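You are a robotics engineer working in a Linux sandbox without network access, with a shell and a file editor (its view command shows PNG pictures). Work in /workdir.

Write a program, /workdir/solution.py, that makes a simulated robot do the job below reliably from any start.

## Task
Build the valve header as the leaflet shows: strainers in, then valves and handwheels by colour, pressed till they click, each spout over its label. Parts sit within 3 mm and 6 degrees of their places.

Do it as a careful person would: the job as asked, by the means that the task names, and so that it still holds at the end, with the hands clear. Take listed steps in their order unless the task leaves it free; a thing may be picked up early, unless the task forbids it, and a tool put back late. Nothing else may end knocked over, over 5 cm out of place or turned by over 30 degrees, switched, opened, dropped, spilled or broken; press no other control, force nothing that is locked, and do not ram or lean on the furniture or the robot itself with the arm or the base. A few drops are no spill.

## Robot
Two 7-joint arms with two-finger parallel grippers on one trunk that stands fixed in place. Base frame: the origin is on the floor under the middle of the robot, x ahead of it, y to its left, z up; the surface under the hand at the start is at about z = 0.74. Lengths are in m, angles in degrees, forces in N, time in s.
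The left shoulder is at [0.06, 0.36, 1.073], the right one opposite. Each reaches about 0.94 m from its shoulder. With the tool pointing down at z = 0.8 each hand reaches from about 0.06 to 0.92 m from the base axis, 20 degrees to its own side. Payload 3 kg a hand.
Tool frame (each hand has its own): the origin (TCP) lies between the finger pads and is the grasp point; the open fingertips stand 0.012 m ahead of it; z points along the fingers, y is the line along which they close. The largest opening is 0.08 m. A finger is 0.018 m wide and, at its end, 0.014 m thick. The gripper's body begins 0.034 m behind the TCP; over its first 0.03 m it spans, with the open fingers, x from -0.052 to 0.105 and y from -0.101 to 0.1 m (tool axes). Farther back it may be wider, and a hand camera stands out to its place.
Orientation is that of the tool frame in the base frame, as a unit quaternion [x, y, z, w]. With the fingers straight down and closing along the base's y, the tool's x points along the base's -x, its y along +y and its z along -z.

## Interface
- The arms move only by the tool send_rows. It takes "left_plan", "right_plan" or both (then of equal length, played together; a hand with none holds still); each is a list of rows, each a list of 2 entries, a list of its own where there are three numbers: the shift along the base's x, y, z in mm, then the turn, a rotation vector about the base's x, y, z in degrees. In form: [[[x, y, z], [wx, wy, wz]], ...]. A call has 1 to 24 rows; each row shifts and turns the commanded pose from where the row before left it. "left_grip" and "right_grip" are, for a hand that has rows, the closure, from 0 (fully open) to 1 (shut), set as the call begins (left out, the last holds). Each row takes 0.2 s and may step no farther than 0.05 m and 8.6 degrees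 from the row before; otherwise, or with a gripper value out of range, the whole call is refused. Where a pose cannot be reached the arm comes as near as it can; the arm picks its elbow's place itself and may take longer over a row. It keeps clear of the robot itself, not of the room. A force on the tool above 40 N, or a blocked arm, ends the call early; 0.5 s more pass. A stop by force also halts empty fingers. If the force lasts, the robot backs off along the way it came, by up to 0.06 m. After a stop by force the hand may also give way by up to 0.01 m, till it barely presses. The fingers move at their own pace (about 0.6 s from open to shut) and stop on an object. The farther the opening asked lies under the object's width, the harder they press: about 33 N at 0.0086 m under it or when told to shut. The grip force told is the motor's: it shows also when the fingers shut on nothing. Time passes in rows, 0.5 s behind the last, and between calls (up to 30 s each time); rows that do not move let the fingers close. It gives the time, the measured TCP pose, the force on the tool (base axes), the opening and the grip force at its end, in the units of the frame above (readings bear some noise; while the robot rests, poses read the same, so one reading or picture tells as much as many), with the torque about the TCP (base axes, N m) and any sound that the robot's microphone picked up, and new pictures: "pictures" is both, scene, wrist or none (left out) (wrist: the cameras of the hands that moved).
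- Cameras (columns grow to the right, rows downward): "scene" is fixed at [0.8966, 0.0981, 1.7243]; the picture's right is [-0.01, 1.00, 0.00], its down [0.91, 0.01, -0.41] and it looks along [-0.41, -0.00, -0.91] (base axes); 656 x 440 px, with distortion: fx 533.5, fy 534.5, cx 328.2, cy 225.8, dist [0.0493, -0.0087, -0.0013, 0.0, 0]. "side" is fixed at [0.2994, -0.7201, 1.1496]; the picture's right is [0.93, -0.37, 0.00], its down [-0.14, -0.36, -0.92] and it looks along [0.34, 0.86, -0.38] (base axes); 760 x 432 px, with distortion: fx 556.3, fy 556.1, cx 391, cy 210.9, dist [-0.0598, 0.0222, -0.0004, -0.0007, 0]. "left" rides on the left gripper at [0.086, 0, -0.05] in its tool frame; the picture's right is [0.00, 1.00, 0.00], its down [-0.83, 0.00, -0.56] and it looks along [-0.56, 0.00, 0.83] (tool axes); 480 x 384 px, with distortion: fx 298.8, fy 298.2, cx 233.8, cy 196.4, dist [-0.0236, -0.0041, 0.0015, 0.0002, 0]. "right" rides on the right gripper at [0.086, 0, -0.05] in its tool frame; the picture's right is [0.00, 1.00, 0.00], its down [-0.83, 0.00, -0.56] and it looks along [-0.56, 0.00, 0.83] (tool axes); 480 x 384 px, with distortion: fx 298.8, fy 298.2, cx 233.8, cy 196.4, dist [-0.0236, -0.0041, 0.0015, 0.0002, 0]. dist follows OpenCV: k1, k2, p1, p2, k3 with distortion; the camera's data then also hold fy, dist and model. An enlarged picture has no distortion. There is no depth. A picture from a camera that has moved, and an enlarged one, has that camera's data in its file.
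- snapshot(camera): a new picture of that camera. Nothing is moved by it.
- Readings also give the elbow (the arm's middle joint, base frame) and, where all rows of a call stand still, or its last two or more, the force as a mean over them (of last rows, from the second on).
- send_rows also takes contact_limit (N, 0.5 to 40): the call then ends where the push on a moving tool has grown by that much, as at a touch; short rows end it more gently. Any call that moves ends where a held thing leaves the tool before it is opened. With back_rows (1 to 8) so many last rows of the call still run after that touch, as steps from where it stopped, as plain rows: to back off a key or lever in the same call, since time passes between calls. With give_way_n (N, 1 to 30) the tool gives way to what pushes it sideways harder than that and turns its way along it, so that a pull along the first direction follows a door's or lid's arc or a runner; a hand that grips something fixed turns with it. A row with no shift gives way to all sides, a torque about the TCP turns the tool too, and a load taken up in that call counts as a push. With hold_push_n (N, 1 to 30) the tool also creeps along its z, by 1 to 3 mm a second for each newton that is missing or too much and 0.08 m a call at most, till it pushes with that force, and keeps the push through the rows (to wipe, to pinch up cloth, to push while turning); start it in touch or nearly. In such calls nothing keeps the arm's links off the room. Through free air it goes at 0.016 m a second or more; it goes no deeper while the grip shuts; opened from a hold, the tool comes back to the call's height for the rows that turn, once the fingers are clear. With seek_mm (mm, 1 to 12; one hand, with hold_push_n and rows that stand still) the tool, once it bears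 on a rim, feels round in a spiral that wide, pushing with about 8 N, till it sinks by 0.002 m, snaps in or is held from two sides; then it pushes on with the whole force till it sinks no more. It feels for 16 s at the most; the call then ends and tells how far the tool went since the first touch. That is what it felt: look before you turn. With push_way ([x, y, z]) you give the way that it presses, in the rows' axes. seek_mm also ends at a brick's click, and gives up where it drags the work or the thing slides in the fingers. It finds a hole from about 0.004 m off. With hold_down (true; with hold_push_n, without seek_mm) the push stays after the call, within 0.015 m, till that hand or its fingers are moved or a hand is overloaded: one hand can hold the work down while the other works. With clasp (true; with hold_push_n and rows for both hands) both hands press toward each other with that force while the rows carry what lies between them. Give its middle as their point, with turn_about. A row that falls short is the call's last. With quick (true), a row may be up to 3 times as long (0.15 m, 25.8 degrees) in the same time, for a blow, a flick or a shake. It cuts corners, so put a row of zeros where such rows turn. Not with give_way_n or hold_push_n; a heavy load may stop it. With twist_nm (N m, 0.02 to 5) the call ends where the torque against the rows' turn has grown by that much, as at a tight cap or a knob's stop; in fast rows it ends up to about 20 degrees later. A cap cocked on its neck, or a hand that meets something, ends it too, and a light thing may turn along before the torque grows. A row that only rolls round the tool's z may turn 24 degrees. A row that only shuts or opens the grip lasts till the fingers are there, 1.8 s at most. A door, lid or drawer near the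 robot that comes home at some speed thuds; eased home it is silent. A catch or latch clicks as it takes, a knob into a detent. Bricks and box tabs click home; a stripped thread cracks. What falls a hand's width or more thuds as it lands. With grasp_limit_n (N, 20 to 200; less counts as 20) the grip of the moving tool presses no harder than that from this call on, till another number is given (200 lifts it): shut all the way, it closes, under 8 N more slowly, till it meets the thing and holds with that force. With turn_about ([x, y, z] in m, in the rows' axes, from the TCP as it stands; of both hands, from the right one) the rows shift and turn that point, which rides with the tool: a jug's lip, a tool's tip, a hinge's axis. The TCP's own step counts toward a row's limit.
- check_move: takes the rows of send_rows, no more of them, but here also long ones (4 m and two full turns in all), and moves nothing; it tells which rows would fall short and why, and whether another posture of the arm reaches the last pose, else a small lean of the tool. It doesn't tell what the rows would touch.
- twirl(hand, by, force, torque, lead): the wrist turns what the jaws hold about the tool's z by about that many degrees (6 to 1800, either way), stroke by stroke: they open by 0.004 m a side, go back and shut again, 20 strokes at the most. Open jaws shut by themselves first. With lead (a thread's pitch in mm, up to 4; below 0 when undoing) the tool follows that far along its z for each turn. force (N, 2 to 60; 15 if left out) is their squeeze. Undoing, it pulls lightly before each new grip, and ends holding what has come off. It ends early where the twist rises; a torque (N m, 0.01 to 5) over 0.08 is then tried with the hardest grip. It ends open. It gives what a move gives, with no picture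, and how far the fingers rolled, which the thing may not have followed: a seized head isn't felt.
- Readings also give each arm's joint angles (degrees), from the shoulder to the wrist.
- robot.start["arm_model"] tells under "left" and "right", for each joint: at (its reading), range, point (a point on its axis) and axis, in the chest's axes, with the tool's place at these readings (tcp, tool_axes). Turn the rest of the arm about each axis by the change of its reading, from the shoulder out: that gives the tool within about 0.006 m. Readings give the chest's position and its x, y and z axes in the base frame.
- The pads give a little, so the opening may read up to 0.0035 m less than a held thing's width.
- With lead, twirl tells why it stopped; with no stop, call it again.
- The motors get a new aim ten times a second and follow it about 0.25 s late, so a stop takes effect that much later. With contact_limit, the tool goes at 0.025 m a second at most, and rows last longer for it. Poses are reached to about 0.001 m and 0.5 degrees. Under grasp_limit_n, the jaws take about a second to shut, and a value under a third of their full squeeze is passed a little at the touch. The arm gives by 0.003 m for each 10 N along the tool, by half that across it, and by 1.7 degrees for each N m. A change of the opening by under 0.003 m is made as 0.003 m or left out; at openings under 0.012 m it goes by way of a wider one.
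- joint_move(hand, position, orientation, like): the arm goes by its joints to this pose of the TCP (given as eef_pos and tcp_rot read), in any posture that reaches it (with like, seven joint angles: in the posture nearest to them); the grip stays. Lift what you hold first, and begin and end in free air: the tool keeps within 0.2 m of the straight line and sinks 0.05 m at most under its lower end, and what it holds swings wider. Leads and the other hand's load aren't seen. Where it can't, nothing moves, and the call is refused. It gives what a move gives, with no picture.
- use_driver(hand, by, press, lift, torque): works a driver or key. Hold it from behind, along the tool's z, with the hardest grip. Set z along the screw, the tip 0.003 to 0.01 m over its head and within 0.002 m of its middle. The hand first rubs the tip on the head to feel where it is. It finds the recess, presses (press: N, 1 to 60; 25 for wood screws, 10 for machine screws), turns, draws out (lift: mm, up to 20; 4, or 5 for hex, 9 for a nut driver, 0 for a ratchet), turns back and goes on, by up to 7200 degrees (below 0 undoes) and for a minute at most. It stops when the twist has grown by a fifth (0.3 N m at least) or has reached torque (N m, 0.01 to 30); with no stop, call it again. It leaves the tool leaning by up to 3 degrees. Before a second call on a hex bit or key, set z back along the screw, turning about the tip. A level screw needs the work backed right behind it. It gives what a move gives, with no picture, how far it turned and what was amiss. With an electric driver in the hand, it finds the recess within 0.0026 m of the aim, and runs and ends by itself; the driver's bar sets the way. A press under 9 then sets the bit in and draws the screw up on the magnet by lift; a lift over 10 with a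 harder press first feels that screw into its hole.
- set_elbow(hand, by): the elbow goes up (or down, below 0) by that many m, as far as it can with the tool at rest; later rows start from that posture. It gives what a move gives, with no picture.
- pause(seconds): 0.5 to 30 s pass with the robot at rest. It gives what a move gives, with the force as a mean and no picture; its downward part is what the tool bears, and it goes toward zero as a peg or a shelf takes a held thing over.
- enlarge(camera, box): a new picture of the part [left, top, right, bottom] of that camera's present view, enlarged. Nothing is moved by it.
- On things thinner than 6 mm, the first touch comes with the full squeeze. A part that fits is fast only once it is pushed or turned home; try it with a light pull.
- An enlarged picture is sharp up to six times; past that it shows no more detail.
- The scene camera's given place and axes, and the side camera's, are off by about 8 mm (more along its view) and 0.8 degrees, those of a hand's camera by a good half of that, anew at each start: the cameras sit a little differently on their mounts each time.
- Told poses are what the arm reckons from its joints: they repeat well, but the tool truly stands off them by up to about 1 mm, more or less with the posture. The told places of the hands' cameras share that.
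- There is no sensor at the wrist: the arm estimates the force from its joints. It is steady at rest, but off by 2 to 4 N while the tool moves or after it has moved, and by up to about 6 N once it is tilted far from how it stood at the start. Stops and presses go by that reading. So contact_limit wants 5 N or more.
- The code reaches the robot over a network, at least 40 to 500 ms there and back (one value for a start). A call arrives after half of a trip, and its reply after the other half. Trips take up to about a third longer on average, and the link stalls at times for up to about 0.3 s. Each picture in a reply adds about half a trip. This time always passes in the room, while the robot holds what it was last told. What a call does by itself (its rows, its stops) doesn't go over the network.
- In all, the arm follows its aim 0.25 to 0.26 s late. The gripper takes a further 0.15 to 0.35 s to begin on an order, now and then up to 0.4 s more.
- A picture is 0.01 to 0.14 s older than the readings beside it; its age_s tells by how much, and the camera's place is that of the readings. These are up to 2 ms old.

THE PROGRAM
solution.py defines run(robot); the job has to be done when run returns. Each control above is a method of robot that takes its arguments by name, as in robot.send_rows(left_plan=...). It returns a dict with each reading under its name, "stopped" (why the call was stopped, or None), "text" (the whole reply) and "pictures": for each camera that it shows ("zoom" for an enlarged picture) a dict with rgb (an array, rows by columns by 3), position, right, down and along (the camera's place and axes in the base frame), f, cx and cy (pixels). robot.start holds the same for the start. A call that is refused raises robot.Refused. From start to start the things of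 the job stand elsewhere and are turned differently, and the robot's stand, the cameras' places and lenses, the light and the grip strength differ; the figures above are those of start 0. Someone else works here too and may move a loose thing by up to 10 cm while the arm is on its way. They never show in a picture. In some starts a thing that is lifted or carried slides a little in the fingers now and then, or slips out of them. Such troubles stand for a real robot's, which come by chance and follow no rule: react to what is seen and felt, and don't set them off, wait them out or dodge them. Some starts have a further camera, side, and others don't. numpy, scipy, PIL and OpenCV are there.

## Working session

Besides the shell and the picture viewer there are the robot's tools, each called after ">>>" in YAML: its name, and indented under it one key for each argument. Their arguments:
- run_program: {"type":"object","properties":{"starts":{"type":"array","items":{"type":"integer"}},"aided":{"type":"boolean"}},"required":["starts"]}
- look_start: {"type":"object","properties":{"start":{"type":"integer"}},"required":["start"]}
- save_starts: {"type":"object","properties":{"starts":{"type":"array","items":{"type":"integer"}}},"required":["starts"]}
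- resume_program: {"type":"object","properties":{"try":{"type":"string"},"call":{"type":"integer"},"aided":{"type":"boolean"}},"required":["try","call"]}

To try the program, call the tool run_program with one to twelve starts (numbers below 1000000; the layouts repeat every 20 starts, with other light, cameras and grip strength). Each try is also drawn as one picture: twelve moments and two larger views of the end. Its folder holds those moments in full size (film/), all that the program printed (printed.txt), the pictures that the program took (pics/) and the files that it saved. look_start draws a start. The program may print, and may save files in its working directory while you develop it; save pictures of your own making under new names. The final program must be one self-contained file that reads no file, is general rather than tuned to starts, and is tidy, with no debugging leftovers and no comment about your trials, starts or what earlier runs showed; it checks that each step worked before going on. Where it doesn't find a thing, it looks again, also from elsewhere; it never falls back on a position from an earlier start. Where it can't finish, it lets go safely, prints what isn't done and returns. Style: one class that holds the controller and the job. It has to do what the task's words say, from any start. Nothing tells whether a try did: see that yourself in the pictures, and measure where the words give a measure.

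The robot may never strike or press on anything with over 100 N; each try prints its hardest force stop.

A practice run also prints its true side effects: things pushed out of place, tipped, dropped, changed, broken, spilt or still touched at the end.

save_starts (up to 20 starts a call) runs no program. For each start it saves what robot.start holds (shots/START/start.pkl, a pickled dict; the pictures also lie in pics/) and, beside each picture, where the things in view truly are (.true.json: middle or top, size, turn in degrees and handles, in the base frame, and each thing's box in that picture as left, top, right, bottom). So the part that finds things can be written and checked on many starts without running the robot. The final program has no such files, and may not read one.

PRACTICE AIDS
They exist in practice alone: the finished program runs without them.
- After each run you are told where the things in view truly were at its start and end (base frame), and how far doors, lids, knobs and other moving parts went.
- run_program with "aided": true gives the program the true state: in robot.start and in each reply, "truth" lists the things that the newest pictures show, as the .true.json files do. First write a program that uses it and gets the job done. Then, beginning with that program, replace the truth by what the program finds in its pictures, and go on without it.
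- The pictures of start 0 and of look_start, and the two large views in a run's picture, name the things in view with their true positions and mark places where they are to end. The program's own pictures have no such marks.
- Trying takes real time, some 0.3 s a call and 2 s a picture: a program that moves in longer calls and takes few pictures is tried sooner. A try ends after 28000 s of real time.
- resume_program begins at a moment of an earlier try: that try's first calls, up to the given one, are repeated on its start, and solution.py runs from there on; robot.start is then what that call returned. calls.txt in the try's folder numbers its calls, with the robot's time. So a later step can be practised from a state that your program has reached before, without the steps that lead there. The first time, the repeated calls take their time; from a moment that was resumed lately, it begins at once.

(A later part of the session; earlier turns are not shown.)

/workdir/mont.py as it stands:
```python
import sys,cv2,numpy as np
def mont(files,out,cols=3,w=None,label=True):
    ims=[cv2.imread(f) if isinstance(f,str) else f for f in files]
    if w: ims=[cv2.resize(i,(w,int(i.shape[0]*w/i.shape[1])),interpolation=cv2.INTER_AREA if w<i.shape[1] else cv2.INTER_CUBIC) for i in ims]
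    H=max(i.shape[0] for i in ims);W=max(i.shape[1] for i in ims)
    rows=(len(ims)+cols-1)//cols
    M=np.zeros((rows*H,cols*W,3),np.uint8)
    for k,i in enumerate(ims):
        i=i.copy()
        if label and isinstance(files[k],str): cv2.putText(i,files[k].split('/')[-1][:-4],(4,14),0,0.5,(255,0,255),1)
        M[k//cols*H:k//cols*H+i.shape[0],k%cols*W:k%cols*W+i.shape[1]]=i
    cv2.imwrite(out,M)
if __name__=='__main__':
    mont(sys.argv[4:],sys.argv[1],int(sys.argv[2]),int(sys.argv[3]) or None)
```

```bash
cd /workdir && cat src/b_job.py | tail -n +421; cat src/z_dev.py; cat build.sh; cat rp.py
```

```text
        spot = max(spots, key=lambda spot: min(
            clearance(pointing_down(spot[:3, 3] + (0, 0, 14)), 60, obstacles), 15,
            *(np.hypot(*(spot[:2, 3] - (x, y))) - 45 for x, y, _, _ in obstacles)))
        yaw = yaw_of(self.tool_for(hand, spot))
        spot = spot @ frame(turn=(0, 0, np.clip(yaw, -90, 90) - yaw))
        self.travel(hand, raised(self.tool_for(hand, spot), 45))
        self.check_hold(hand)
        tool = self.tool_for(hand, spot)
        self.glide(hand, raised(tool, 5), contact_limit=6)
        self.send(hand, path(hand.aim, raised(tool, -10), 2), contact_limit=5)
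        part.pose = frame((*(hand.tool @ part.grasp)[:2, 3], self.table), (0, 0, yaw_of(hand.tool @ part.grasp)))
        self.loose.append(part)
        self.release(hand, 60)

    # ------------------------------------------------------------ mounting

    def seat_pose(self, view, kind, port):
        """Where the part is to end; a wheel follows its valve's stem."""
        if kind != "wheel":
            return self.port(port, PARTS[kind].seat)
        valve, score = self.fit_mounted([view], "valve", port)
        return valve @ frame((0, 0, PARTS[kind].seat - PARTS["valve"].seat))

    def fit_mounted(self, views, kind, port):
        pose = self.header @ self.mounted.get((kind, port), frame((0, PORT_Y[port], PARTS[kind].seat)))
        pose = refine(views, OUTLINES[kind], pose, (1, 1, 2, 2, 2, 4 if kind == "valve" else 0.01))
        return pose, match(views[-1], OUTLINES[kind], pose[None], 0.6)[0]

    def line_up(self, hand, port):
        """Brings the held part just over its place; gives the tool's pose with the part home."""
        kind, colour = hand.held.kind, self.colours[port]
        shape = PARTS[kind]
        over = shape.rim - shape.seat + 5
        self.travel(hand, raised(self.tool_for(hand, self.port(port, shape.seat)), over + 30))
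        for attempt in range(6):
            view = self.check_hold(hand)
            if kind != "strainer" and hand.held.colour != colour:
                raise RuntimeError(f"the {kind} in the hand is not {colour}")
            if not self.spot_header(view):
                raise RuntimeError("the header is not where it was")
            home = self.tool_for(hand, self.seat_pose(view, kind, port))
            error = inverse(view.tool) @ raised(home, over)
            if np.linalg.norm(error[:3, 3]) < 2.5 and np.linalg.norm(turn_of(error)) < 2:
                return home
            if apart(view.tool, home) > 8:
                self.travel(hand, raised(home, over + 30))
            else:
                self.glide(hand, raised(home, over), contact_limit=6)
        raise RuntimeError(f"the {kind} could not be lined up")

    def feed(self, hand, home, stop, most):
        """Pushes the part down its line in short steps, till it stands stop mm over home or takes
        the force most. Each step makes good what the arm yields sideways under load; where the
        part is held up, the line gives way to the sideways force. Gives whether it clicked."""
        rest, line = hand.force, home[:2, 3].copy()
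        inward = (SHOULDERS[hand.name] - line) / self.reach(hand, home)
        offset, turn, clicked, stalls = np.zeros(2), np.zeros(3), False, 0
        for _ in range(80):
            force, height = hand.force - rest, hand.tool[2, 3] - home[2, 3]
            stalls += force[2] > most
            if height < stop + 0.5 or stalls > 5 or clicked and force[2] > 24:
                break
            step = 0 if force[2] > most else min(3.0 if force[2] < min(12, most - 3) else 1.5, height - stop)
            aim = frame(turn=turn) @ home
            aim[:3, 3] = (*(line + offset + inward * 0.08 * max(force[2] - 2, 0)), hand.aim[2, 3] - step)
            reply = self.send(hand, path(hand.aim, aim, 4.5))
            clicked = clicked or bool(reply.get("heard"))
            if reply["stopped"]:
                break
            force, sunk = hand.force - rest, height - (hand.tool[2, 3] - home[2, 3])
            sideways = np.linalg.norm(force[:2])
            if sunk < 1 and force[2] > 3 and sideways > max(2.5, 0.2 * force[2]):
                line += force[:2] / sideways * min(0.1 * sideways, 0.5)
            offset = np.clip(offset + 0.4 * (line - hand.tool[:2, 3]), -4, 4)
            turn = np.clip(turn + 0.3 * turn_of(home @ inverse(hand.tool)), -1.5, 1.5)
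        return clicked

    def mount(self, hand, port):
        kind = hand.held.kind
        home = self.line_up(hand, port)
        if kind == "strainer":
            stop = max(self.port(port, PORT_TOP)[2, 3] + FINGERTIP + 1.5 - home[2, 3], 0.5)
            self.feed(hand, home, stop, 7)
            done = hand.tool[2, 3] - home[2, 3] < stop + 2
        else:
            done = self.feed(hand, home, -6, 33)
        self.send(hand, path(hand.aim, hand.tool, 2.5))
        if not done:
            self.glide(hand, raised(hand.aim, home[2, 3] + PARTS[kind].rim - PARTS[kind].seat + 8 - hand.aim[2, 3]), step=5)
            raise RuntimeError(f"the {kind} did not go home")
        self.mounted[kind, port] = frame((0, PORT_Y[port], PARTS[kind].seat))
        self.release(hand, 45)
        self.check_seat(hand, kind, port)

    def check_seat(self, hand, kind, port):
        view = self.past_hand(hand, self.look(hand))
        self.spot_header(view)
        close = self.look_closer(hand, view, placed(self.header @ self.mounted[kind, port], hull_points(kind)))
        pose, score = self.fit_mounted([view, close], kind, port)
        self.mounted[kind, port] = inverse(self.header) @ pose

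    def carrier(self, part, port):
        """The hand that is to take the part: one that reaches both it and its port, if there is one."""
        def cost(hand):
            to_part, to_port = self.reach(hand, part.pose), self.reach(hand, self.port(port))
            return to_part > FULL_REACH, not self.serves(hand, port), max(to_part, to_port)
        return min(self.hands, key=cost)

    def serves(self, hand, port):
        nearest = min(self.reach(each, self.port(port)) for each in self.hands)
        return self.reach(hand, self.port(port)) <= max(EASY_REACH, nearest)

    def install(self, kind, port):
        colour = None if kind == "strainer" else self.colours[port]
        for _ in range(12):
            hand = next((hand for hand in self.hands if hand.held), None)
            try:
                if hand is None:
                    part = self.find(kind, colour, port)
                    hand = self.carrier(part, port)
                    self.pick(hand, part, colour)
                fits = hand.held.colour in (colour, None) and abs(yaw_of(self.tool_for(hand, frame()))) < 30
                if fits and self.serves(hand, port):
                    self.mount(hand, port)
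                    return
                self.put_down(hand)
            except RuntimeError as trouble:
                print(f"{kind} {port + 1}: {trouble}")
                if hand:
                    self.back_off(hand)
        raise RuntimeError(f"the {kind} of port {port + 1} could not be fitted")

    def back_off(self, hand):
        self.send(hand, path(hand.aim, raised(hand.aim, max(self.safe_height(hand) - hand.aim[2, 3], 0)), 15))

    def run(self):
        steps = [(kind, port) for kind in PARTS for port in range(4)]
        try:
            if not any(self.spot_header(self.past_hand(hand, self.view_of(hand, self.robot.start["pictures"][hand.name])))
                       for hand in self.hands):
                self.find_header()
            for hand in self.hands:
                self.calibrate(hand)
            for kind, port in steps:
                self.install(kind, port)
        except (RuntimeError, self.robot.Refused) as trouble:
            print(f"Stopped: {trouble}")
        for hand in self.hands:
            self.park(hand)
        missing = [f"{kind} {port + 1}" for kind, port in steps if (kind, port) not in self.mounted]
        print("Not done: " + ", ".join(missing) if missing else "The header is built.")


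def run(robot):
    HeaderJob(robot).run()


# ======== dev layer
import time as _time, traceback as _tb, pickle as _pk
np.set_printoptions(suppress=True, linewidth=200, precision=2)
_LOG = []
def _f(v, d=1): return ' '.join(f'{x:.{d}f}' for x in np.ravel(v))
def _p(T): return _f(T[:3, 3]) + ' r ' + _f(turn_of(T))
def _pt(T): return _f(T[:3, 3]) + ' r ' + _f(turn_of(T @ inverse(pointing_down((0, 0, 0)))))
_log = open('log.txt', 'w')
_N = [0]; _T = [0.0]; _P = [-1]
def L(*a): print(f'[{_N[0]} p{_P[0]}]', *a, file=_log, flush=True)
class _Robot:
    def __init__(s, r): s.r = r; s.start = r.start; s.Refused = r.Refused; s.truth = r.start.get('truth')
    def __getattr__(s, name):
        fn = getattr(s.r, name)
        def call(**kw):
            rep = fn(**kw); _N[0] += 1; _T[0] = rep.get('time', _T[0]) or _T[0]
            _P[0] += len(rep.get('pictures') or {})
            if rep.get('truth'): s.truth = rep['truth']
            if name == 'send_rows':
                h = 'left' if 'left_plan' in kw else 'right'
                T = frame(np.asarray(rep[h + '_eef_pos']) * 1000); T[:3, :3] = Rotation.from_quat(rep[h + '_tcp_rot']).as_matrix()
                L('     ', h[0], len(kw[h + '_plan']), _pt(T), 'F', _f(rep[h + '_contact_force']), 'w', _f(rep[h + '_grip_width'] * 1000), rep.get('heard', ''), (rep['stopped'] or '')[:90])
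            return rep
        return call
def _wrap(name, after=None, owner=None):
    owner = owner or HeaderJob
    fn = globals()[name] if owner == 'g' else getattr(owner, name)
    def w(*a, **k):
        if after is None: L(name, *[getattr(x, 'name', None) or (f'{x.kind} {x.colour} {x.score:.2f} {_p(x.pose)}' if hasattr(x, 'kind') else x) for x in a[1:]])
        r = fn(*a, **k)
        if after: after(r, *a)
        return r
    if owner == 'g': globals()[name] = w
    else: setattr(owner, name, w)
def _true(job, kind, pose):
    best = None
    for t in job.robot.truth or []:
        if {'strainer': 'mesh strainer', 'valve': 'push-fit valve', 'wheel': ' handwheel', 'header': 'copper header'}[kind] in t['name']:
            c = np.array(t['centre']) * 1000; c[2] = t['foot_top_z'][0] * 1000
            c += frame(turn=(0, 0, t['yaw'] + 90))[:3, 0] * {'valve': 7.8, 'header': 20}.get(kind, 0)
            e = pose[:3, 3] - c
            if best is None or np.linalg.norm(e) < np.linalg.norm(best[0]): best = (e, t)
    return f"ERR {_f(best[0])} yaw {best[1]['yaw'] + 90:.0f} tilt {best[1]['tilt']} {best[1]['name'][:6]}" if best else ''
for _n in ('install', 'pick', 'mount', 'put_down', 'calibrate', 'find_header', 'back_off'): _wrap(_n)
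_wrap('spot_header', lambda r, j, v: L('  header', r, _p(j.header) if r else '', _true(j, 'header', j.header) if r else ''))
_wrap('fit_header', lambda r, *a: L('    fit_header', f'{r[1]:.2f}'), 'g')
_wrap('mount_error', lambda r, *a: L('  MOUNT', _f(r[0][:3, 3], 2), _f(turn_of(r[0]), 2), 'header', _p(r[1])), 'g')
_wrap('note_parts', lambda r, j, h, v, kind, *a: [L('  note', p.kind, p.colour, f'{p.score:.2f}', _p(p.pose), _true(j, kind, p.pose)) for p in r])
_wrap('fit_standing', lambda p, views, kind, pose: views[-1].zoom > 1 and L('    zoomfit', kind, p.colour, f'{p.score:.2f}', _p(p.pose)), 'g')
_wrap('look_again', lambda p, j, *a: L('  AGAIN', p.kind, p.colour, f'{p.score:.2f}', _p(p.pose), _true(j, p.kind, p.pose)))
_wrap('fit_held', lambda r, views, kind, pose: L('  HELD', kind, f'{r[1]:.2f}', 'was', _p(pointing_down((0, 0, 0)) @ inverse(views[0].tool) @ pose), 'now', _p(pointing_down((0, 0, 0)) @ inverse(views[0].tool) @ r[0])), 'g')
_wrap('fit_mounted', lambda r, j, views, kind, port: L('  MOUNTED', kind, port, f'{r[1]:.2f}', _p(inverse(j.port(port)) @ r[0]), _true(j, kind, r[0])))
_wrap('line_up', lambda r, j, h, port: L('  HOME', _pt(r)))
_print = print
def print(*a, **k):
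    if 'file' not in k: L('PRINT', *a)
    _print(*a, **k)
def run(robot):
    t0 = _time.process_time()
    try:
        j = HeaderJob(_Robot(robot)); _pk.dump({h.name: h.mount for h in j.hands}, open('mounts.pkl', 'wb')); j.run()
    except Exception: L(_tb.format_exc()); raise
    print(f'calls {_N[0]} time {_T[0]:.0f} cpu {_time.process_time() - t0:.0f}')
#!/bin/bash
cd /workdir
if [ "$1" = final ]; then cat src/a_vision.py src/b_job.py > solution.py; else cat src/a_vision.py src/b_job.py src/z_dev.py > solution.py; fi
python3 -m py_compile solution.py && wc -l solution.py
import sys,re,glob,json,os
sys.path.insert(0,'/workdir')
exec(open('/workdir/src/a_vision.py').read()+open('/workdir/src/b_job.py').read())
from mont import mont
np.set_printoptions(suppress=True,linewidth=160,precision=2)
def rundir(r): return glob.glob(f"/workdir/runs/{int(str(r).split(chr(95))[0]):03d}_start{str(r).split(chr(95))[1] if chr(95) in str(r) else chr(42)}")[0]
def corr(r):
    m=[list(map(float,l.split('MOUNT ')[1].split()[:6])) for l in open(rundir(r)+'/log.txt') if ' MOUNT ' in l]
    return {h:frame(x[:3],x[3:]) for h,x in zip(('left','right'),m)}
MOUNT=frame((86,0,-50.7))
MOUNT[:3,:3]=np.array([[0,1,0],[-np.cos(np.radians(34.2)),0,-np.sin(np.radians(34.2))],[-np.sin(np.radians(34.2)),0,np.cos(np.radians(34.2))]]).T
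def files(r): return sorted((f for f in glob.glob(f'{rundir(r)}/pics/*.png') if not os.path.basename(f).startswith('000')),key=lambda f:int(os.path.basename(f).split('_')[0]))
def view(r,n):
    F=files(r); f=F[n]; p=json.load(open(f[:-4]+'.json')); p['rgb']=cv2.imread(f)[:,:,::-1]
    k=n
    while F[k].split('_')[-1][:-4] not in('left','right'): k-=1
    hand=F[k].split('_')[-1][:-4]
    t=told_pose(p); v=make_view(p,t@corr(r).get(hand,np.eye(4)),p['f']/298.8 if 'dist' not in p else 1.0); v.tool=t@inverse(MOUNT); v.rgb=p['rgb']; v.hand=hand
    return v
def overlay(view,items,k=1):
    im=cv2.resize(np.ascontiguousarray(view.rgb[:,:,::-1]).astype(np.uint8),None,fx=k,fy=k,interpolation=cv2.INTER_CUBIC)
    for outline,pose,*txt in items:
        if callable(outline): out,px,_=drawn(view,outline,pose[None]); px=px[0][out[0,:,6]>0]
        else: px=project(view,placed(pose,outline))
        for u in px: cv2.circle(im,tuple((((u+.5)*k-.5)*16).astype(int).tolist()),12,(255,0,255),-1,cv2.LINE_AA,4)
        if txt and len(px): cv2.putText(im,txt[0],tuple((px.max(0)*k).astype(int).tolist()),0,0.4,(255,255,0),1)
    return im
if __name__=='__main__':
    r=sys.argv[1]; F=files(r); ims=[]
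    for n in eval(sys.argv[2]):
        im=cv2.imread(F[n]); cv2.putText(im,f'p{n}',(4,18),0,0.6,(255,0,255),2); ims.append(im)
    mont(ims,'tmp/a.jpg',int(sys.argv[3]) if len(sys.argv)>3 else 3,int(sys.argv[4]) if len(sys.argv)>4 else None)
```

```bash
cd /workdir && ./build.sh && grep -n "PRINT\|MOUNTED wheel\|HELD wheel\|AGAIN wheel\|put_down\|install" runs/012_start6/log.txt | tail -50
```

```text
1151 solution.py
62:[15 p5] install strainer 0
115:[54 p22] install strainer 1
156:[85 p32] install strainer 2
165:[92 p34] put_down right
207:[128 p44] install strainer 3
219:[137 p47] put_down right
262:[174 p57] install valve 0
316:[218 p66] install valve 1
367:[262 p74] install valve 2
417:[305 p82] install valve 3
467:[348 p90] install wheel 0
478:[355 p94]   AGAIN wheel green 0.79 557.3 -130.1 745.4 r 0.0 0.0 0.0 ERR 0.3 -0.1 0.4 yaw 0 tilt 0 green 
480:[357 p95]   AGAIN wheel green 0.72 557.4 -129.8 745.8 r 0.0 0.0 0.0 ERR 0.4 0.2 0.8 yaw 0 tilt 0 green 
486:[363 p97]   HELD wheel 0.70 was 0.1 0.0 -14.7 r 0.1 -0.0 0.0 now 0.3 -0.0 -15.0 r 0.1 0.7 -0.0
491:[366 p99]   HELD wheel 0.69 was 0.3 -0.0 -15.0 r 0.1 0.7 -0.0 now 0.3 -0.1 -15.0 r 0.0 0.7 -0.0
515:[385 p101]   MOUNTED wheel 0 0.87 0.5 0.1 108.9 r -0.1 0.2 -0.0 ERR -0.1 0.1 0.6 yaw -2 tilt 0 green 
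516:[385 p101] install wheel 1
519:[387 p102]   AGAIN wheel yellow 0.82 623.0 -220.4 746.1 r 0.0 0.0 0.0 ERR -0.0 -0.4 1.1 yaw 0 tilt 0 yellow
521:[389 p103]   AGAIN wheel yellow 0.78 623.1 -220.2 745.8 r 0.0 0.0 -1.0 ERR 0.1 -0.2 0.8 yaw 0 tilt 0 yellow
527:[395 p105]   HELD wheel 0.71 was 0.3 0.0 -14.6 r -0.2 -0.0 -1.3 now 0.6 -0.1 -14.9 r -0.3 1.0 -1.3
532:[398 p107]   HELD wheel 0.67 was 0.6 -0.1 -14.9 r -0.3 1.0 -1.3 now 0.7 -0.1 -15.0 r -0.2 0.9 -1.3
555:[416 p109]   MOUNTED wheel 1 0.90 0.4 0.2 109.0 r -0.2 0.3 -0.0 ERR 0.4 0.4 0.8 yaw -1 tilt 0 yellow
556:[416 p109] install wheel 2
561:[420 p110]   AGAIN wheel blue 0.86 556.9 -219.7 745.0 r 0.0 0.0 0.0 ERR -0.1 0.3 -0.0 yaw 0 tilt 0 blue h
563:[422 p111]   AGAIN wheel blue 0.83 557.1 -219.6 745.0 r 0.0 0.0 0.0 ERR 0.1 0.4 0.0 yaw 0 tilt 0 blue h
569:[428 p113]   HELD wheel 0.77 was 0.1 0.0 -14.8 r -0.1 0.1 0.1 now 0.2 -0.2 -14.6 r -0.1 0.1 0.1
574:[431 p115]   HELD wheel 0.78 was 0.2 -0.2 -14.6 r -0.1 0.1 0.1 now 0.4 -0.0 -14.7 r -0.1 0.1 0.1
596:[448 p117]   MOUNTED wheel 2 0.87 0.2 -0.1 109.1 r 0.0 -0.0 -0.0 ERR -0.2 0.2 0.2 yaw -2 tilt 0 blue h
597:[448 p117] install wheel 3
600:[450 p118]   AGAIN wheel red 0.88 623.2 -129.7 745.0 r 0.0 0.0 0.0 ERR 0.2 0.3 -0.0 yaw 0 tilt 0 red ha
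602:[452 p119]   AGAIN wheel red 0.84 623.1 -129.8 744.9 r 0.0 0.0 0.0 ERR 0.1 0.2 -0.1 yaw 0 tilt 0 red ha
608:[458 p121]   HELD wheel 0.73 was 0.2 -0.0 -14.5 r -0.0 -0.0 0.1 now 0.1 0.0 -14.8 r -0.0 0.0 0.1
613:[461 p123]   HELD wheel 0.76 was 0.1 0.0 -14.8 r -0.0 0.0 0.1 now 0.1 -0.0 -14.7 r 0.0 -0.1 0.1
635:[478 p125]   MOUNTED wheel 3 0.86 0.3 -0.0 109.1 r 0.0 0.0 0.0 ERR -0.4 0.3 0.3 yaw 3 tilt 0 red ha
637:[479 p125] PRINT The header is built.
638:[479 p125] PRINT calls 479 time 675 cpu 16
```

>>> run_program:
  starts: [8,9,10,11,12,13,16,18,19]
  aided: true

```text
start 8: the program ran to its end; ended at 781 s after 482 calls; force stops 0; side effects: none; picture: runs/013_start8/film.png
truly, at the start (base frame, m): copper header middle [0.659, 0.025, 0.778], turned -95.0 degrees; mesh strainer middle [0.721, -0.198, 0.764], turned -84.0 degrees; mesh strainer middle [0.725, -0.244, 0.764], turned -84.0 degrees; mesh strainer middle [0.73, -0.29, 0.764], turned -84.0 degrees; mesh strainer middle [0.735, -0.335, 0.764], turned -84.0 degrees; red push-fit valve middle [0.712, 0.285, 0.781], turned -90.0 degrees; red handwheel middle [0.665, -0.228, 0.753], turned -84.0 degrees; blue push-fit valve middle [0.622, 0.385, 0.781], turned -90.0 degrees; blue handwheel middle [0.609, -0.324, 0.753], turned -84.0 degrees; yellow push-fit valve middle [0.712, 0.385, 0.781], turned -90.0 degrees; yellow handwheel middle [0.675, -0.317, 0.753], turned -84.0 degrees; green push-fit valve middle [0.622, 0.285, 0.781], turned -90.0 degrees; green handwheel middle [0.6, -0.234, 0.753], turned -84.0 degrees; handwheel tray middle [0.662, -0.273, 0.747], turned -84.0 degrees; valve tray middle [0.665, 0.335, 0.747], turned -90.0 degrees; header leaflet middle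 [0.894, 0.019, 0.873], turned -90.0 degrees
truly, at the end (base frame, m): copper header middle [0.659, 0.025, 0.778], turned -95.0 degrees; mesh strainer middle [0.67, -0.096, 0.809], turned -116.0 degrees; mesh strainer middle [0.676, -0.017, 0.809], turned -89.0 degrees; mesh strainer middle [0.683, 0.063, 0.809], turned -89.0 degrees; mesh strainer middle [0.69, 0.143, 0.809], turned -89.0 degrees; red push-fit valve middle [0.682, 0.144, 0.825], turned -95.0 degrees; red handwheel middle [0.69, 0.144, 0.858], turned -96.0 degrees; blue push-fit valve middle [0.675, 0.064, 0.825], turned -95.0 degrees; blue handwheel middle [0.683, 0.064, 0.858], turned -94.0 degrees; yellow push-fit valve middle [0.668, -0.015, 0.825], turned -95.0 degrees; yellow handwheel middle [0.676, -0.016, 0.858], turned -94.0 degrees; green push-fit valve middle [0.661, -0.095, 0.825], turned -95.0 degrees; green handwheel middle [0.669, -0.096, 0.858], turned -96.0 degrees; valve tray middle [0.665, 0.335, 0.747], turned -90.0 degrees; handwheel tray middle [0.662, -0.273, 0.747], turned -84.0 degrees
The header is built.
calls 482 time 780 cpu 22

start 9: the program ran to its end; ended at 732 s after 439 calls; force stops 0; side effects: none; picture: runs/013_start9/film.png
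truly, at the start (base frame, m): copper header middle [0.621, -0.01, 0.778], turned -85.0 degrees; mesh strainer middle [0.681, -0.256, 0.764], turned -90.0 degrees; mesh strainer middle [0.681, -0.302, 0.764], turned -90.0 degrees; mesh strainer middle [0.681, -0.348, 0.764], turned -90.0 degrees; mesh strainer middle [0.681, -0.394, 0.764], turned -90.0 degrees; red push-fit valve middle [0.662, 0.235, 0.781], turned -90.0 degrees; red handwheel middle [0.623, -0.28, 0.753], turned -90.0 degrees; blue push-fit valve middle [0.572, 0.335, 0.781], turned -90.0 degrees; blue handwheel middle [0.557, -0.37, 0.753], turned -90.0 degrees; yellow push-fit valve middle [0.662, 0.335, 0.781], turned -90.0 degrees; yellow handwheel middle [0.623, -0.37, 0.753], turned -90.0 degrees; green push-fit valve middle [0.572, 0.235, 0.781], turned -90.0 degrees; green handwheel middle [0.557, -0.28, 0.753], turned -90.0 degrees; handwheel tray middle [0.615, -0.325, 0.747], turned -90.0 degrees; valve tray middle [0.615, 0.285, 0.747], turned -90.0 degrees; header leaflet middle [0.824, -0.052, 0.873], turned -90.0 degrees
truly, at the end (base frame, m): copper header middle [0.621, -0.01, 0.778], turned -85.0 degrees; mesh strainer middle [0.652, -0.128, 0.809], turned -85.0 degrees; mesh strainer middle [0.645, -0.048, 0.809], turned -85.0 degrees; mesh strainer middle [0.638, 0.032, 0.809], turned -85.0 degrees; mesh strainer middle [0.631, 0.112, 0.809], turned -89.0 degrees; red push-fit valve middle [0.623, 0.111, 0.825], turned -85.0 degrees; red handwheel middle [0.631, 0.112, 0.858], turned -84.0 degrees; blue push-fit valve middle [0.63, 0.031, 0.825], turned -85.0 degrees; blue handwheel middle [0.638, 0.032, 0.858], turned -85.0 degrees; yellow push-fit valve middle [0.637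, -0.049, 0.825], turned -85.0 degrees; yellow handwheel middle [0.645, -0.048, 0.858], turned -85.0 degrees; green push-fit valve middle [0.644, -0.128, 0.825], turned -85.0 degrees; green handwheel middle [0.652, -0.128, 0.858], turned -85.0 degrees; handwheel tray middle [0.615, -0.325, 0.747], turned -90.0 degrees; valve tray middle [0.615, 0.285, 0.747], turned -90.0 degrees
The header is built.
calls 439 time 732 cpu 17

start 10: the program ran to its end; ended at 1223 s after 793 calls; force stops 0; side effects: none; picture: runs/013_start10/film.png
truly, at the start (base frame, m): copper header middle [0.672, 0.03, 0.778], turned -95.0 degrees; mesh strainer middle [0.731, -0.206, 0.764], turned -90.0 degrees; mesh strainer middle [0.731, -0.252, 0.764], turned -90.0 degrees; mesh strainer middle [0.731, -0.298, 0.764], turned -90.0 degrees; mesh strainer middle [0.731, -0.344, 0.764], turned -90.0 degrees; red push-fit valve middle [0.712, 0.285, 0.781], turned -90.0 degrees; red handwheel middle [0.673, -0.23, 0.753], turned -90.0 degrees; blue push-fit valve middle [0.622, 0.385, 0.781], turned -90.0 degrees; blue handwheel middle [0.607, -0.32, 0.753], turned -90.0 degrees; yellow push-fit valve middle [0.712, 0.385, 0.781], turned -90.0 degrees; yellow handwheel middle [0.673, -0.32, 0.753], turned -90.0 degrees; green push-fit valve middle [0.622, 0.285, 0.781], turned -90.0 degrees; green handwheel middle [0.607, -0.23, 0.753], turned -90.0 degrees; valve tray middle [0.665, 0.335, 0.747], turned -90.0 degrees; header leaflet middle [0.882, 0.005, 0.873], turned -89.0 degrees; handwheel tray middle [0.665, -0.275, 0.747], turned -90.0 degrees
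truly, at the end (base frame, m): copper header middle [0.672, 0.03, 0.778], turned -95.0 degrees; mesh strainer middle [0.681, -0.091, 0.809], turned -108.0 degrees; mesh strainer middle [0.689, -0.012, 0.809], turned -71.0 degrees; mesh strainer middle [0.695, 0.068, 0.809], turned -97.0 degrees; mesh strainer middle [0.702, 0.148, 0.809], turned -95.0 degrees; red push-fit valve middle [0.712, 0.285, 0.781], turned -90.0 degrees; red handwheel middle [0.673, -0.23, 0.753], turned -90.0 degrees; blue push-fit valve middle [0.622, 0.385, 0.781], turned -90.0 degrees; blue handwheel middle [0.607, -0.32, 0.753], turned -90.0 degrees; yellow push-fit valve middle [0.779, 0.33, 0.768], turned -147.0 degrees; yellow handwheel middle [0.673, -0.32, 0.753], turned -90.0 degrees; green push-fit valve middle [0.673, -0.091, 0.825], turned -95.0 degrees; green handwheel middle [0.607, -0.23, 0.753], turned -90.0 degrees; valve tray middle [0.665, 0.335, 0.747], turned -90.0 degrees; handwheel tray middle [0.665, -0.275, 0.747], turned -90.0 degrees
valve 2: the valve slipped out of the left hand
valve 2: the valve is not where it was
valve 2: no valve for port 2 is to be seen
valve 2: no valve for port 2 is to be seen
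valve 2: no valve for port 2 is to be seen
valve 2: no valve for port 2 is to be seen
valve 2: no valve for port 2 is to be seen
valve 2: no valve for port 2 is to be seen
valve 2: no valve for port 2 is to be seen
valve 2: no valve for port 2 is to be seen
valve 2: no valve for port 2 is to be seen
valve 2: no valve for port 2 is to be seen
Stopped: the valve of port 2 could not be fitted
Not done: valve 2, valve 3, valve 4, wheel 1, wheel 2, wheel 3, wheel 4
calls 793 time 1223 cpu 252

start 11: the program ran to its end; ended at 875 s after 526 calls; force stops 0; side effects: none; picture: runs/013_start11/film.png
truly, at the start (base frame, m): copper header middle [0.663, 0.168, 0.778], turned -83.0 degrees; mesh strainer middle [0.734, -0.062, 0.764], turned -93.0 degrees; mesh strainer middle [0.731, -0.108, 0.764], turned -93.0 degrees; mesh strainer middle [0.729, -0.154, 0.764], turned -93.0 degrees; mesh strainer middle [0.727, -0.2, 0.764], turned -93.0 degrees; red push-fit valve middle [0.712, 0.435, 0.781], turned -90.0 degrees; red handwheel middle [0.675, -0.083, 0.753], turned -93.0 degrees; blue push-fit valve middle [0.622, 0.535, 0.781], turned -90.0 degrees; blue handwheel middle [0.604, -0.17, 0.753], turned -93.0 degrees; yellow push-fit valve middle [0.712, 0.535, 0.781], turned -90.0 degrees; yellow handwheel middle [0.67, -0.173, 0.753], turned -93.0 degrees; green push-fit valve middle [0.622, 0.435, 0.781], turned -90.0 degrees; green handwheel middle [0.609, -0.08, 0.753], turned -93.0 degrees; handwheel tray middle [0.664, -0.128, 0.747], turned -93.0 degrees; valve tray middle [0.665, 0.485, 0.747], turned -90.0 degrees
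truly, at the end (base frame, m): copper header middle [0.663, 0.168, 0.778], turned -83.0 degrees; mesh strainer middle [0.697, 0.052, 0.809], turned -103.0 degrees; mesh strainer middle [0.688, 0.131, 0.809], turned -86.0 degrees; mesh strainer middle [0.677, 0.21, 0.809], turned -87.0 degrees; mesh strainer middle [0.668, 0.29, 0.809], turned -86.0 degrees; red push-fit valve middle [0.66, 0.289, 0.825], turned -83.0 degrees; red handwheel middle [0.668, 0.29, 0.858], turned -83.0 degrees; blue push-fit valve middle [0.67, 0.209, 0.825], turned -83.0 degrees; blue handwheel middle [0.678, 0.21, 0.858], turned -83.0 degrees; yellow push-fit valve middle [0.679, 0.13, 0.825], turned -83.0 degrees; yellow handwheel middle [0.687, 0.131, 0.858], turned -83.0 degrees; green push-fit valve middle [0.689, 0.051, 0.825], turned -83.0 degrees; green handwheel middle [0.697, 0.052, 0.858], turned -128.0 degrees; valve tray middle [0.665, 0.485, 0.747], turned -90.0 degrees
wheel 1: the wheel could not be lined up
The header is built.
calls 526 time 875 cpu 19

start 12: the program ran to its end; ended at 696 s after 462 calls; force stops 0; side effects: none; picture: runs/013_start12/film.png
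truly, at the start (base frame, m): copper header middle [0.608, 0.076, 0.778], turned -94.0 degrees; mesh strainer middle [0.681, -0.156, 0.764], turned -90.0 degrees; mesh strainer middle [0.681, -0.202, 0.764], turned -90.0 degrees; mesh strainer middle [0.681, -0.248, 0.764], turned -90.0 degrees; mesh strainer middle [0.681, -0.294, 0.764], turned -90.0 degrees; red push-fit valve middle [0.662, 0.335, 0.781], turned -90.0 degrees; red handwheel middle [0.623, -0.18, 0.753], turned -90.0 degrees; blue push-fit valve middle [0.572, 0.435, 0.781], turned -90.0 degrees; blue handwheel middle [0.557, -0.27, 0.753], turned -90.0 degrees; yellow push-fit valve middle [0.662, 0.435, 0.781], turned -90.0 degrees; yellow handwheel middle [0.623, -0.27, 0.753], turned -90.0 degrees; green push-fit valve middle [0.572, 0.335, 0.781], turned -90.0 degrees; green handwheel middle [0.557, -0.18, 0.753], turned -90.0 degrees; handwheel tray middle [0.615, -0.225, 0.747], turned -90.0 degrees; header leaflet middle [0.838, 0.094, 0.873], turned -88.0 degrees; valve tray middle [0.615, 0.385, 0.747], turned -90.0 degrees
truly, at the end (base frame, m): copper header middle [0.608, 0.076, 0.778], turned -94.0 degrees; mesh strainer middle [0.62, -0.045, 0.809], turned -106.0 degrees; mesh strainer middle [0.625, 0.035, 0.809], turned -93.0 degrees; mesh strainer middle [0.631, 0.115, 0.809], turned -94.0 degrees; mesh strainer middle [0.636, 0.195, 0.809], turned -94.0 degrees; red push-fit valve middle [0.628, 0.195, 0.825], turned -94.0 degrees; red handwheel middle [0.636, 0.194, 0.858], turned -85.0 degrees; blue push-fit valve middle [0.623, 0.115, 0.825], turned -94.0 degrees; blue handwheel middle [0.631, 0.115, 0.858], turned -93.0 degrees; yellow push-fit valve middle [0.618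, 0.035, 0.825], turned -94.0 degrees; yellow handwheel middle [0.625, 0.035, 0.858], turned -98.0 degrees; green push-fit valve middle [0.612, -0.044, 0.825], turned -93.0 degrees; green handwheel middle [0.62, -0.045, 0.858], turned -94.0 degrees; valve tray middle [0.616, 0.384, 0.747], turned -90.0 degrees; handwheel tray middle [0.615, -0.225, 0.747], turned -90.0 degrees
The header is built.
calls 462 time 696 cpu 18

start 13: the program ran to its end; ended at 875 s after 549 calls; force stops 0; side effects: none; picture: runs/013_start13/film.png
truly, at the start (base frame, m): copper header middle [0.705, -0.01, 0.778], turned -92.0 degrees; mesh strainer middle [0.781, -0.256, 0.764], turned -90.0 degrees; mesh strainer middle [0.781, -0.302, 0.764], turned -90.0 degrees; mesh strainer middle [0.781, -0.348, 0.764], turned -90.0 degrees; mesh strainer middle [0.781, -0.394, 0.764], turned -90.0 degrees; red push-fit valve middle [0.762, 0.235, 0.781], turned -90.0 degrees; red handwheel middle [0.723, -0.28, 0.753], turned -90.0 degrees; blue push-fit valve middle [0.672, 0.335, 0.781], turned -90.0 degrees; blue handwheel middle [0.657, -0.37, 0.753], turned -90.0 degrees; yellow push-fit valve middle [0.762, 0.335, 0.781], turned -90.0 degrees; yellow handwheel middle [0.723, -0.37, 0.753], turned -90.0 degrees; green push-fit valve middle [0.672, 0.235, 0.781], turned -90.0 degrees; green handwheel middle [0.657, -0.28, 0.753], turned -90.0 degrees; valve tray middle [0.715, 0.285, 0.747], turned -90.0 degrees; handwheel tray middle [0.715, -0.325, 0.747], turned -90.0 degrees; header leaflet middle [0.942, -0.02, 0.873], turned -90.0 degrees
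truly, at the end (base frame, m): copper header middle [0.705, -0.01, 0.778], turned -92.0 degrees; mesh strainer middle [0.722, -0.131, 0.809], turned -106.0 degrees; mesh strainer middle [0.724, -0.052, 0.809], turned -92.0 degrees; mesh strainer middle [0.726, 0.028, 0.809], turned -68.0 degrees; mesh strainer middle [0.729, 0.109, 0.809], turned -101.0 degrees; red push-fit valve middle [0.721, 0.109, 0.825], turned -92.0 degrees; red handwheel middle [0.729, 0.109, 0.858], turned -93.0 degrees; blue push-fit valve middle [0.718, 0.029, 0.825], turned -92.0 degrees; blue handwheel middle [0.726, 0.029, 0.858], turned -92.0 degrees; yellow push-fit valve middle [0.716, -0.051, 0.825], turned -92.0 degrees; yellow handwheel middle [0.724, -0.051, 0.858], turned -93.0 degrees; green push-fit valve middle [0.713, -0.131, 0.825], turned -92.0 degrees; green handwheel middle [0.721, -0.131, 0.858], turned -92.0 degrees; handwheel tray middle [0.715, -0.325, 0.747], turned -90.0 degrees; valve tray middle [0.716, 0.284, 0.747], turned -90.0 degrees
strainer 1: the right hand did not get where it was sent: stopped in row 4 (right hand): the force on the tool changed by as much as was asked; the commanded pose now lies on the row's line, as far along as the tool got
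The header is built.
calls 549 time 875 cpu 18

start 16: the program ran to its end; ended at 836 s after 501 calls; force stops 0; side effects: none; picture: runs/013_start16/film.png
truly, at the start (base frame, m): copper header middle [0.67, 0.076, 0.778], turned -93.0 degrees; mesh strainer middle [0.731, -0.156, 0.764], turned -90.0 degrees; mesh strainer middle [0.731, -0.202, 0.764], turned -90.0 degrees; mesh strainer middle [0.731, -0.248, 0.764], turned -90.0 degrees; mesh strainer middle [0.731, -0.294, 0.764], turned -90.0 degrees; red push-fit valve middle [0.712, 0.335, 0.781], turned -90.0 degrees; red handwheel middle [0.673, -0.18, 0.753], turned -90.0 degrees; blue push-fit valve middle [0.622, 0.435, 0.781], turned -90.0 degrees; blue handwheel middle [0.607, -0.27, 0.753], turned -90.0 degrees; yellow push-fit valve middle [0.712, 0.435, 0.781], turned -90.0 degrees; yellow handwheel middle [0.673, -0.27, 0.753], turned -90.0 degrees; green push-fit valve middle [0.622, 0.335, 0.781], turned -90.0 degrees; green handwheel middle [0.607, -0.18, 0.753], turned -90.0 degrees; handwheel tray middle [0.665, -0.225, 0.747], turned -90.0 degrees; valve tray middle [0.665, 0.385, 0.747], turned -90.0 degrees; header leaflet middle [0.887, 0.088, 0.873], turned -90.0 degrees
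truly, at the end (base frame, m): copper header middle [0.67, 0.076, 0.778], turned -93.0 degrees; mesh strainer middle [0.685, -0.044, 0.809], turned -115.0 degrees; mesh strainer middle [0.688, 0.035, 0.809], turned -98.0 degrees; mesh strainer middle [0.692, 0.115, 0.809], turned -94.0 degrees; mesh strainer middle [0.695, 0.195, 0.809], turned -93.0 degrees; red push-fit valve middle [0.687, 0.195, 0.825], turned -93.0 degrees; red handwheel middle [0.695, 0.195, 0.858], turned -93.0 degrees; blue push-fit valve middle [0.683, 0.115, 0.825], turned -93.0 degrees; blue handwheel middle [0.691, 0.115, 0.858], turned -93.0 degrees; yellow push-fit valve middle [0.68, 0.035, 0.825], turned -93.0 degrees; yellow handwheel middle [0.688, 0.035, 0.858], turned -93.0 degrees; green push-fit valve middle [0.676, -0.044, 0.825], turned -93.0 degrees; green handwheel middle [0.684, -0.045, 0.858], turned -93.0 degrees; valve tray middle [0.665, 0.385, 0.747], turned -90.0 degrees; handwheel tray middle [0.665, -0.225, 0.747], turned -90.0 degrees
The header is built.
calls 501 time 835 cpu 17

start 18: the program ran to its end; ended at 1375 s after 904 calls; force stops 0; side effects: none; picture: runs/013_start18/film.png
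truly, at the start (base frame, m): copper header middle [0.668, -0.02, 0.778], turned -81.0 degrees; mesh strainer middle [0.73, -0.253, 0.764], turned -92.0 degrees; mesh strainer middle [0.729, -0.299, 0.764], turned -92.0 degrees; mesh strainer middle [0.727, -0.345, 0.764], turned -92.0 degrees; mesh strainer middle [0.726, -0.391, 0.764], turned -92.0 degrees; red push-fit valve middle [0.712, 0.235, 0.781], turned -90.0 degrees; red handwheel middle [0.672, -0.275, 0.753], turned -92.0 degrees; blue push-fit valve middle [0.622, 0.335, 0.781], turned -90.0 degrees; blue handwheel middle [0.603, -0.363, 0.753], turned -92.0 degrees; yellow push-fit valve middle [0.712, 0.335, 0.781], turned -90.0 degrees; yellow handwheel middle [0.669, -0.365, 0.753], turned -92.0 degrees; green push-fit valve middle [0.622, 0.235, 0.781], turned -90.0 degrees; green handwheel middle [0.606, -0.273, 0.753], turned -92.0 degrees; handwheel tray middle [0.662, -0.32, 0.747], turned -92.0 degrees; valve tray middle [0.665, 0.285, 0.747], turned -90.0 degrees; header leaflet middle [0.886, -0.015, 0.873], turned -91.0 degrees
truly, at the end (base frame, m): copper header middle [0.668, -0.02, 0.778], turned -81.0 degrees; mesh strainer middle [0.707, -0.136, 0.809], turned -95.0 degrees; mesh strainer middle [0.694, -0.057, 0.809], turned -104.0 degrees; mesh strainer middle [0.681, 0.023, 0.809], turned -83.0 degrees; mesh strainer middle [0.668, 0.102, 0.809], turned -96.0 degrees; red push-fit valve middle [0.712, 0.235, 0.781], turned -90.0 degrees; red handwheel middle [0.672, -0.275, 0.753], turned -92.0 degrees; blue push-fit valve middle [0.622, 0.335, 0.781], turned -90.0 degrees; blue handwheel middle [0.603, -0.363, 0.753], turned -92.0 degrees; yellow push-fit valve middle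 [0.712, 0.335, 0.781], turned -90.0 degrees; yellow handwheel middle [0.669, -0.365, 0.753], turned -92.0 degrees; green push-fit valve middle [0.426, 0.25, 0.755], turned 10.0 degrees; green handwheel middle [0.606, -0.273, 0.753], turned -92.0 degrees; handwheel tray middle [0.662, -0.32, 0.747], turned -92.0 degrees; valve tray middle [0.665, 0.285, 0.747], turned -90.0 degrees
valve 1: the valve slipped out of the left hand
valve 1: no valve for port 1 is to be seen
valve 1: no valve for port 1 is to be seen
valve 1: no valve for port 1 is to be seen
valve 1: no valve for port 1 is to be seen
valve 1: no valve for port 1 is to be seen
valve 1: no valve for port 1 is to be seen
valve 1: no valve for port 1 is to be seen
valve 1: no valve for port 1 is to be seen
valve 1: no valve for port 1 is to be seen
valve 1: no valve for port 1 is to be seen
valve 1: no valve for port 1 is to be seen
Stopped: the valve of port 1 could not be fitted
Not done: valve 1, valve 2, valve 3, valve 4, wheel 1, wheel 2, wheel 3, wheel 4
calls 904 time 1375 cpu 277

start 19: the program ran to its end; ended at 823 s after 529 calls; force stops 0; side effects: none; picture: runs/013_start19/film.png
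truly, at the start (base frame, m): copper header middle [0.675, 0.035, 0.778], turned -83.0 degrees; mesh strainer middle [0.732, -0.216, 0.764], turned -98.0 degrees; mesh strainer middle [0.725, -0.262, 0.764], turned -98.0 degrees; mesh strainer middle [0.719, -0.307, 0.764], turned -98.0 degrees; mesh strainer middle [0.712, -0.353, 0.764], turned -98.0 degrees; red push-fit valve middle [0.712, 0.285, 0.781], turned -90.0 degrees; red handwheel middle [0.671, -0.231, 0.753], turned -98.0 degrees; blue push-fit valve middle [0.622, 0.385, 0.781], turned -90.0 degrees; blue handwheel middle [0.593, -0.311, 0.753], turned -98.0 degrees; yellow push-fit valve middle [0.712, 0.385, 0.781], turned -90.0 degrees; yellow handwheel middle [0.658, -0.32, 0.753], turned -98.0 degrees; green push-fit valve middle [0.622, 0.285, 0.781], turned -90.0 degrees; green handwheel middle [0.606, -0.222, 0.753], turned -98.0 degrees; handwheel tray middle [0.657, -0.275, 0.747], turned -98.0 degrees; valve tray middle [0.665, 0.335, 0.747], turned -90.0 degrees
truly, at the end (base frame, m): copper header middle [0.675, 0.035, 0.778], turned -83.0 degrees; mesh strainer middle [0.709, -0.082, 0.809], turned -95.0 degrees; mesh strainer middle [0.682, 0.156, 0.809], turned -103.0 degrees; mesh strainer middle [0.7, -0.002, 0.809], turned -84.0 degrees; mesh strainer middle [0.691, 0.077, 0.809], turned -93.0 degrees; red push-fit valve middle [0.673, 0.155, 0.825], turned -83.0 degrees; red handwheel middle [0.681, 0.156, 0.858], turned -83.0 degrees; blue push-fit valve middle [0.682, 0.076, 0.825], turned -83.0 degrees; blue handwheel middle [0.69, 0.078, 0.858], turned -83.0 degrees; yellow push-fit valve middle [0.692, -0.004, 0.825], turned -83.0 degrees; yellow handwheel middle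 [0.7, -0.003, 0.858], turned -83.0 degrees; green push-fit valve middle [0.701, -0.083, 0.825], turned -83.0 degrees; green handwheel middle [0.709, -0.082, 0.858], turned -83.0 degrees; valve tray middle [0.666, 0.337, 0.747], turned -90.0 degrees; handwheel tray middle [0.657, -0.275, 0.747], turned -98.0 degrees
strainer 1: the strainer is not where it was
valve 1: the valve slipped out of the left hand
The header is built.
calls 529 time 823 cpu 24
```

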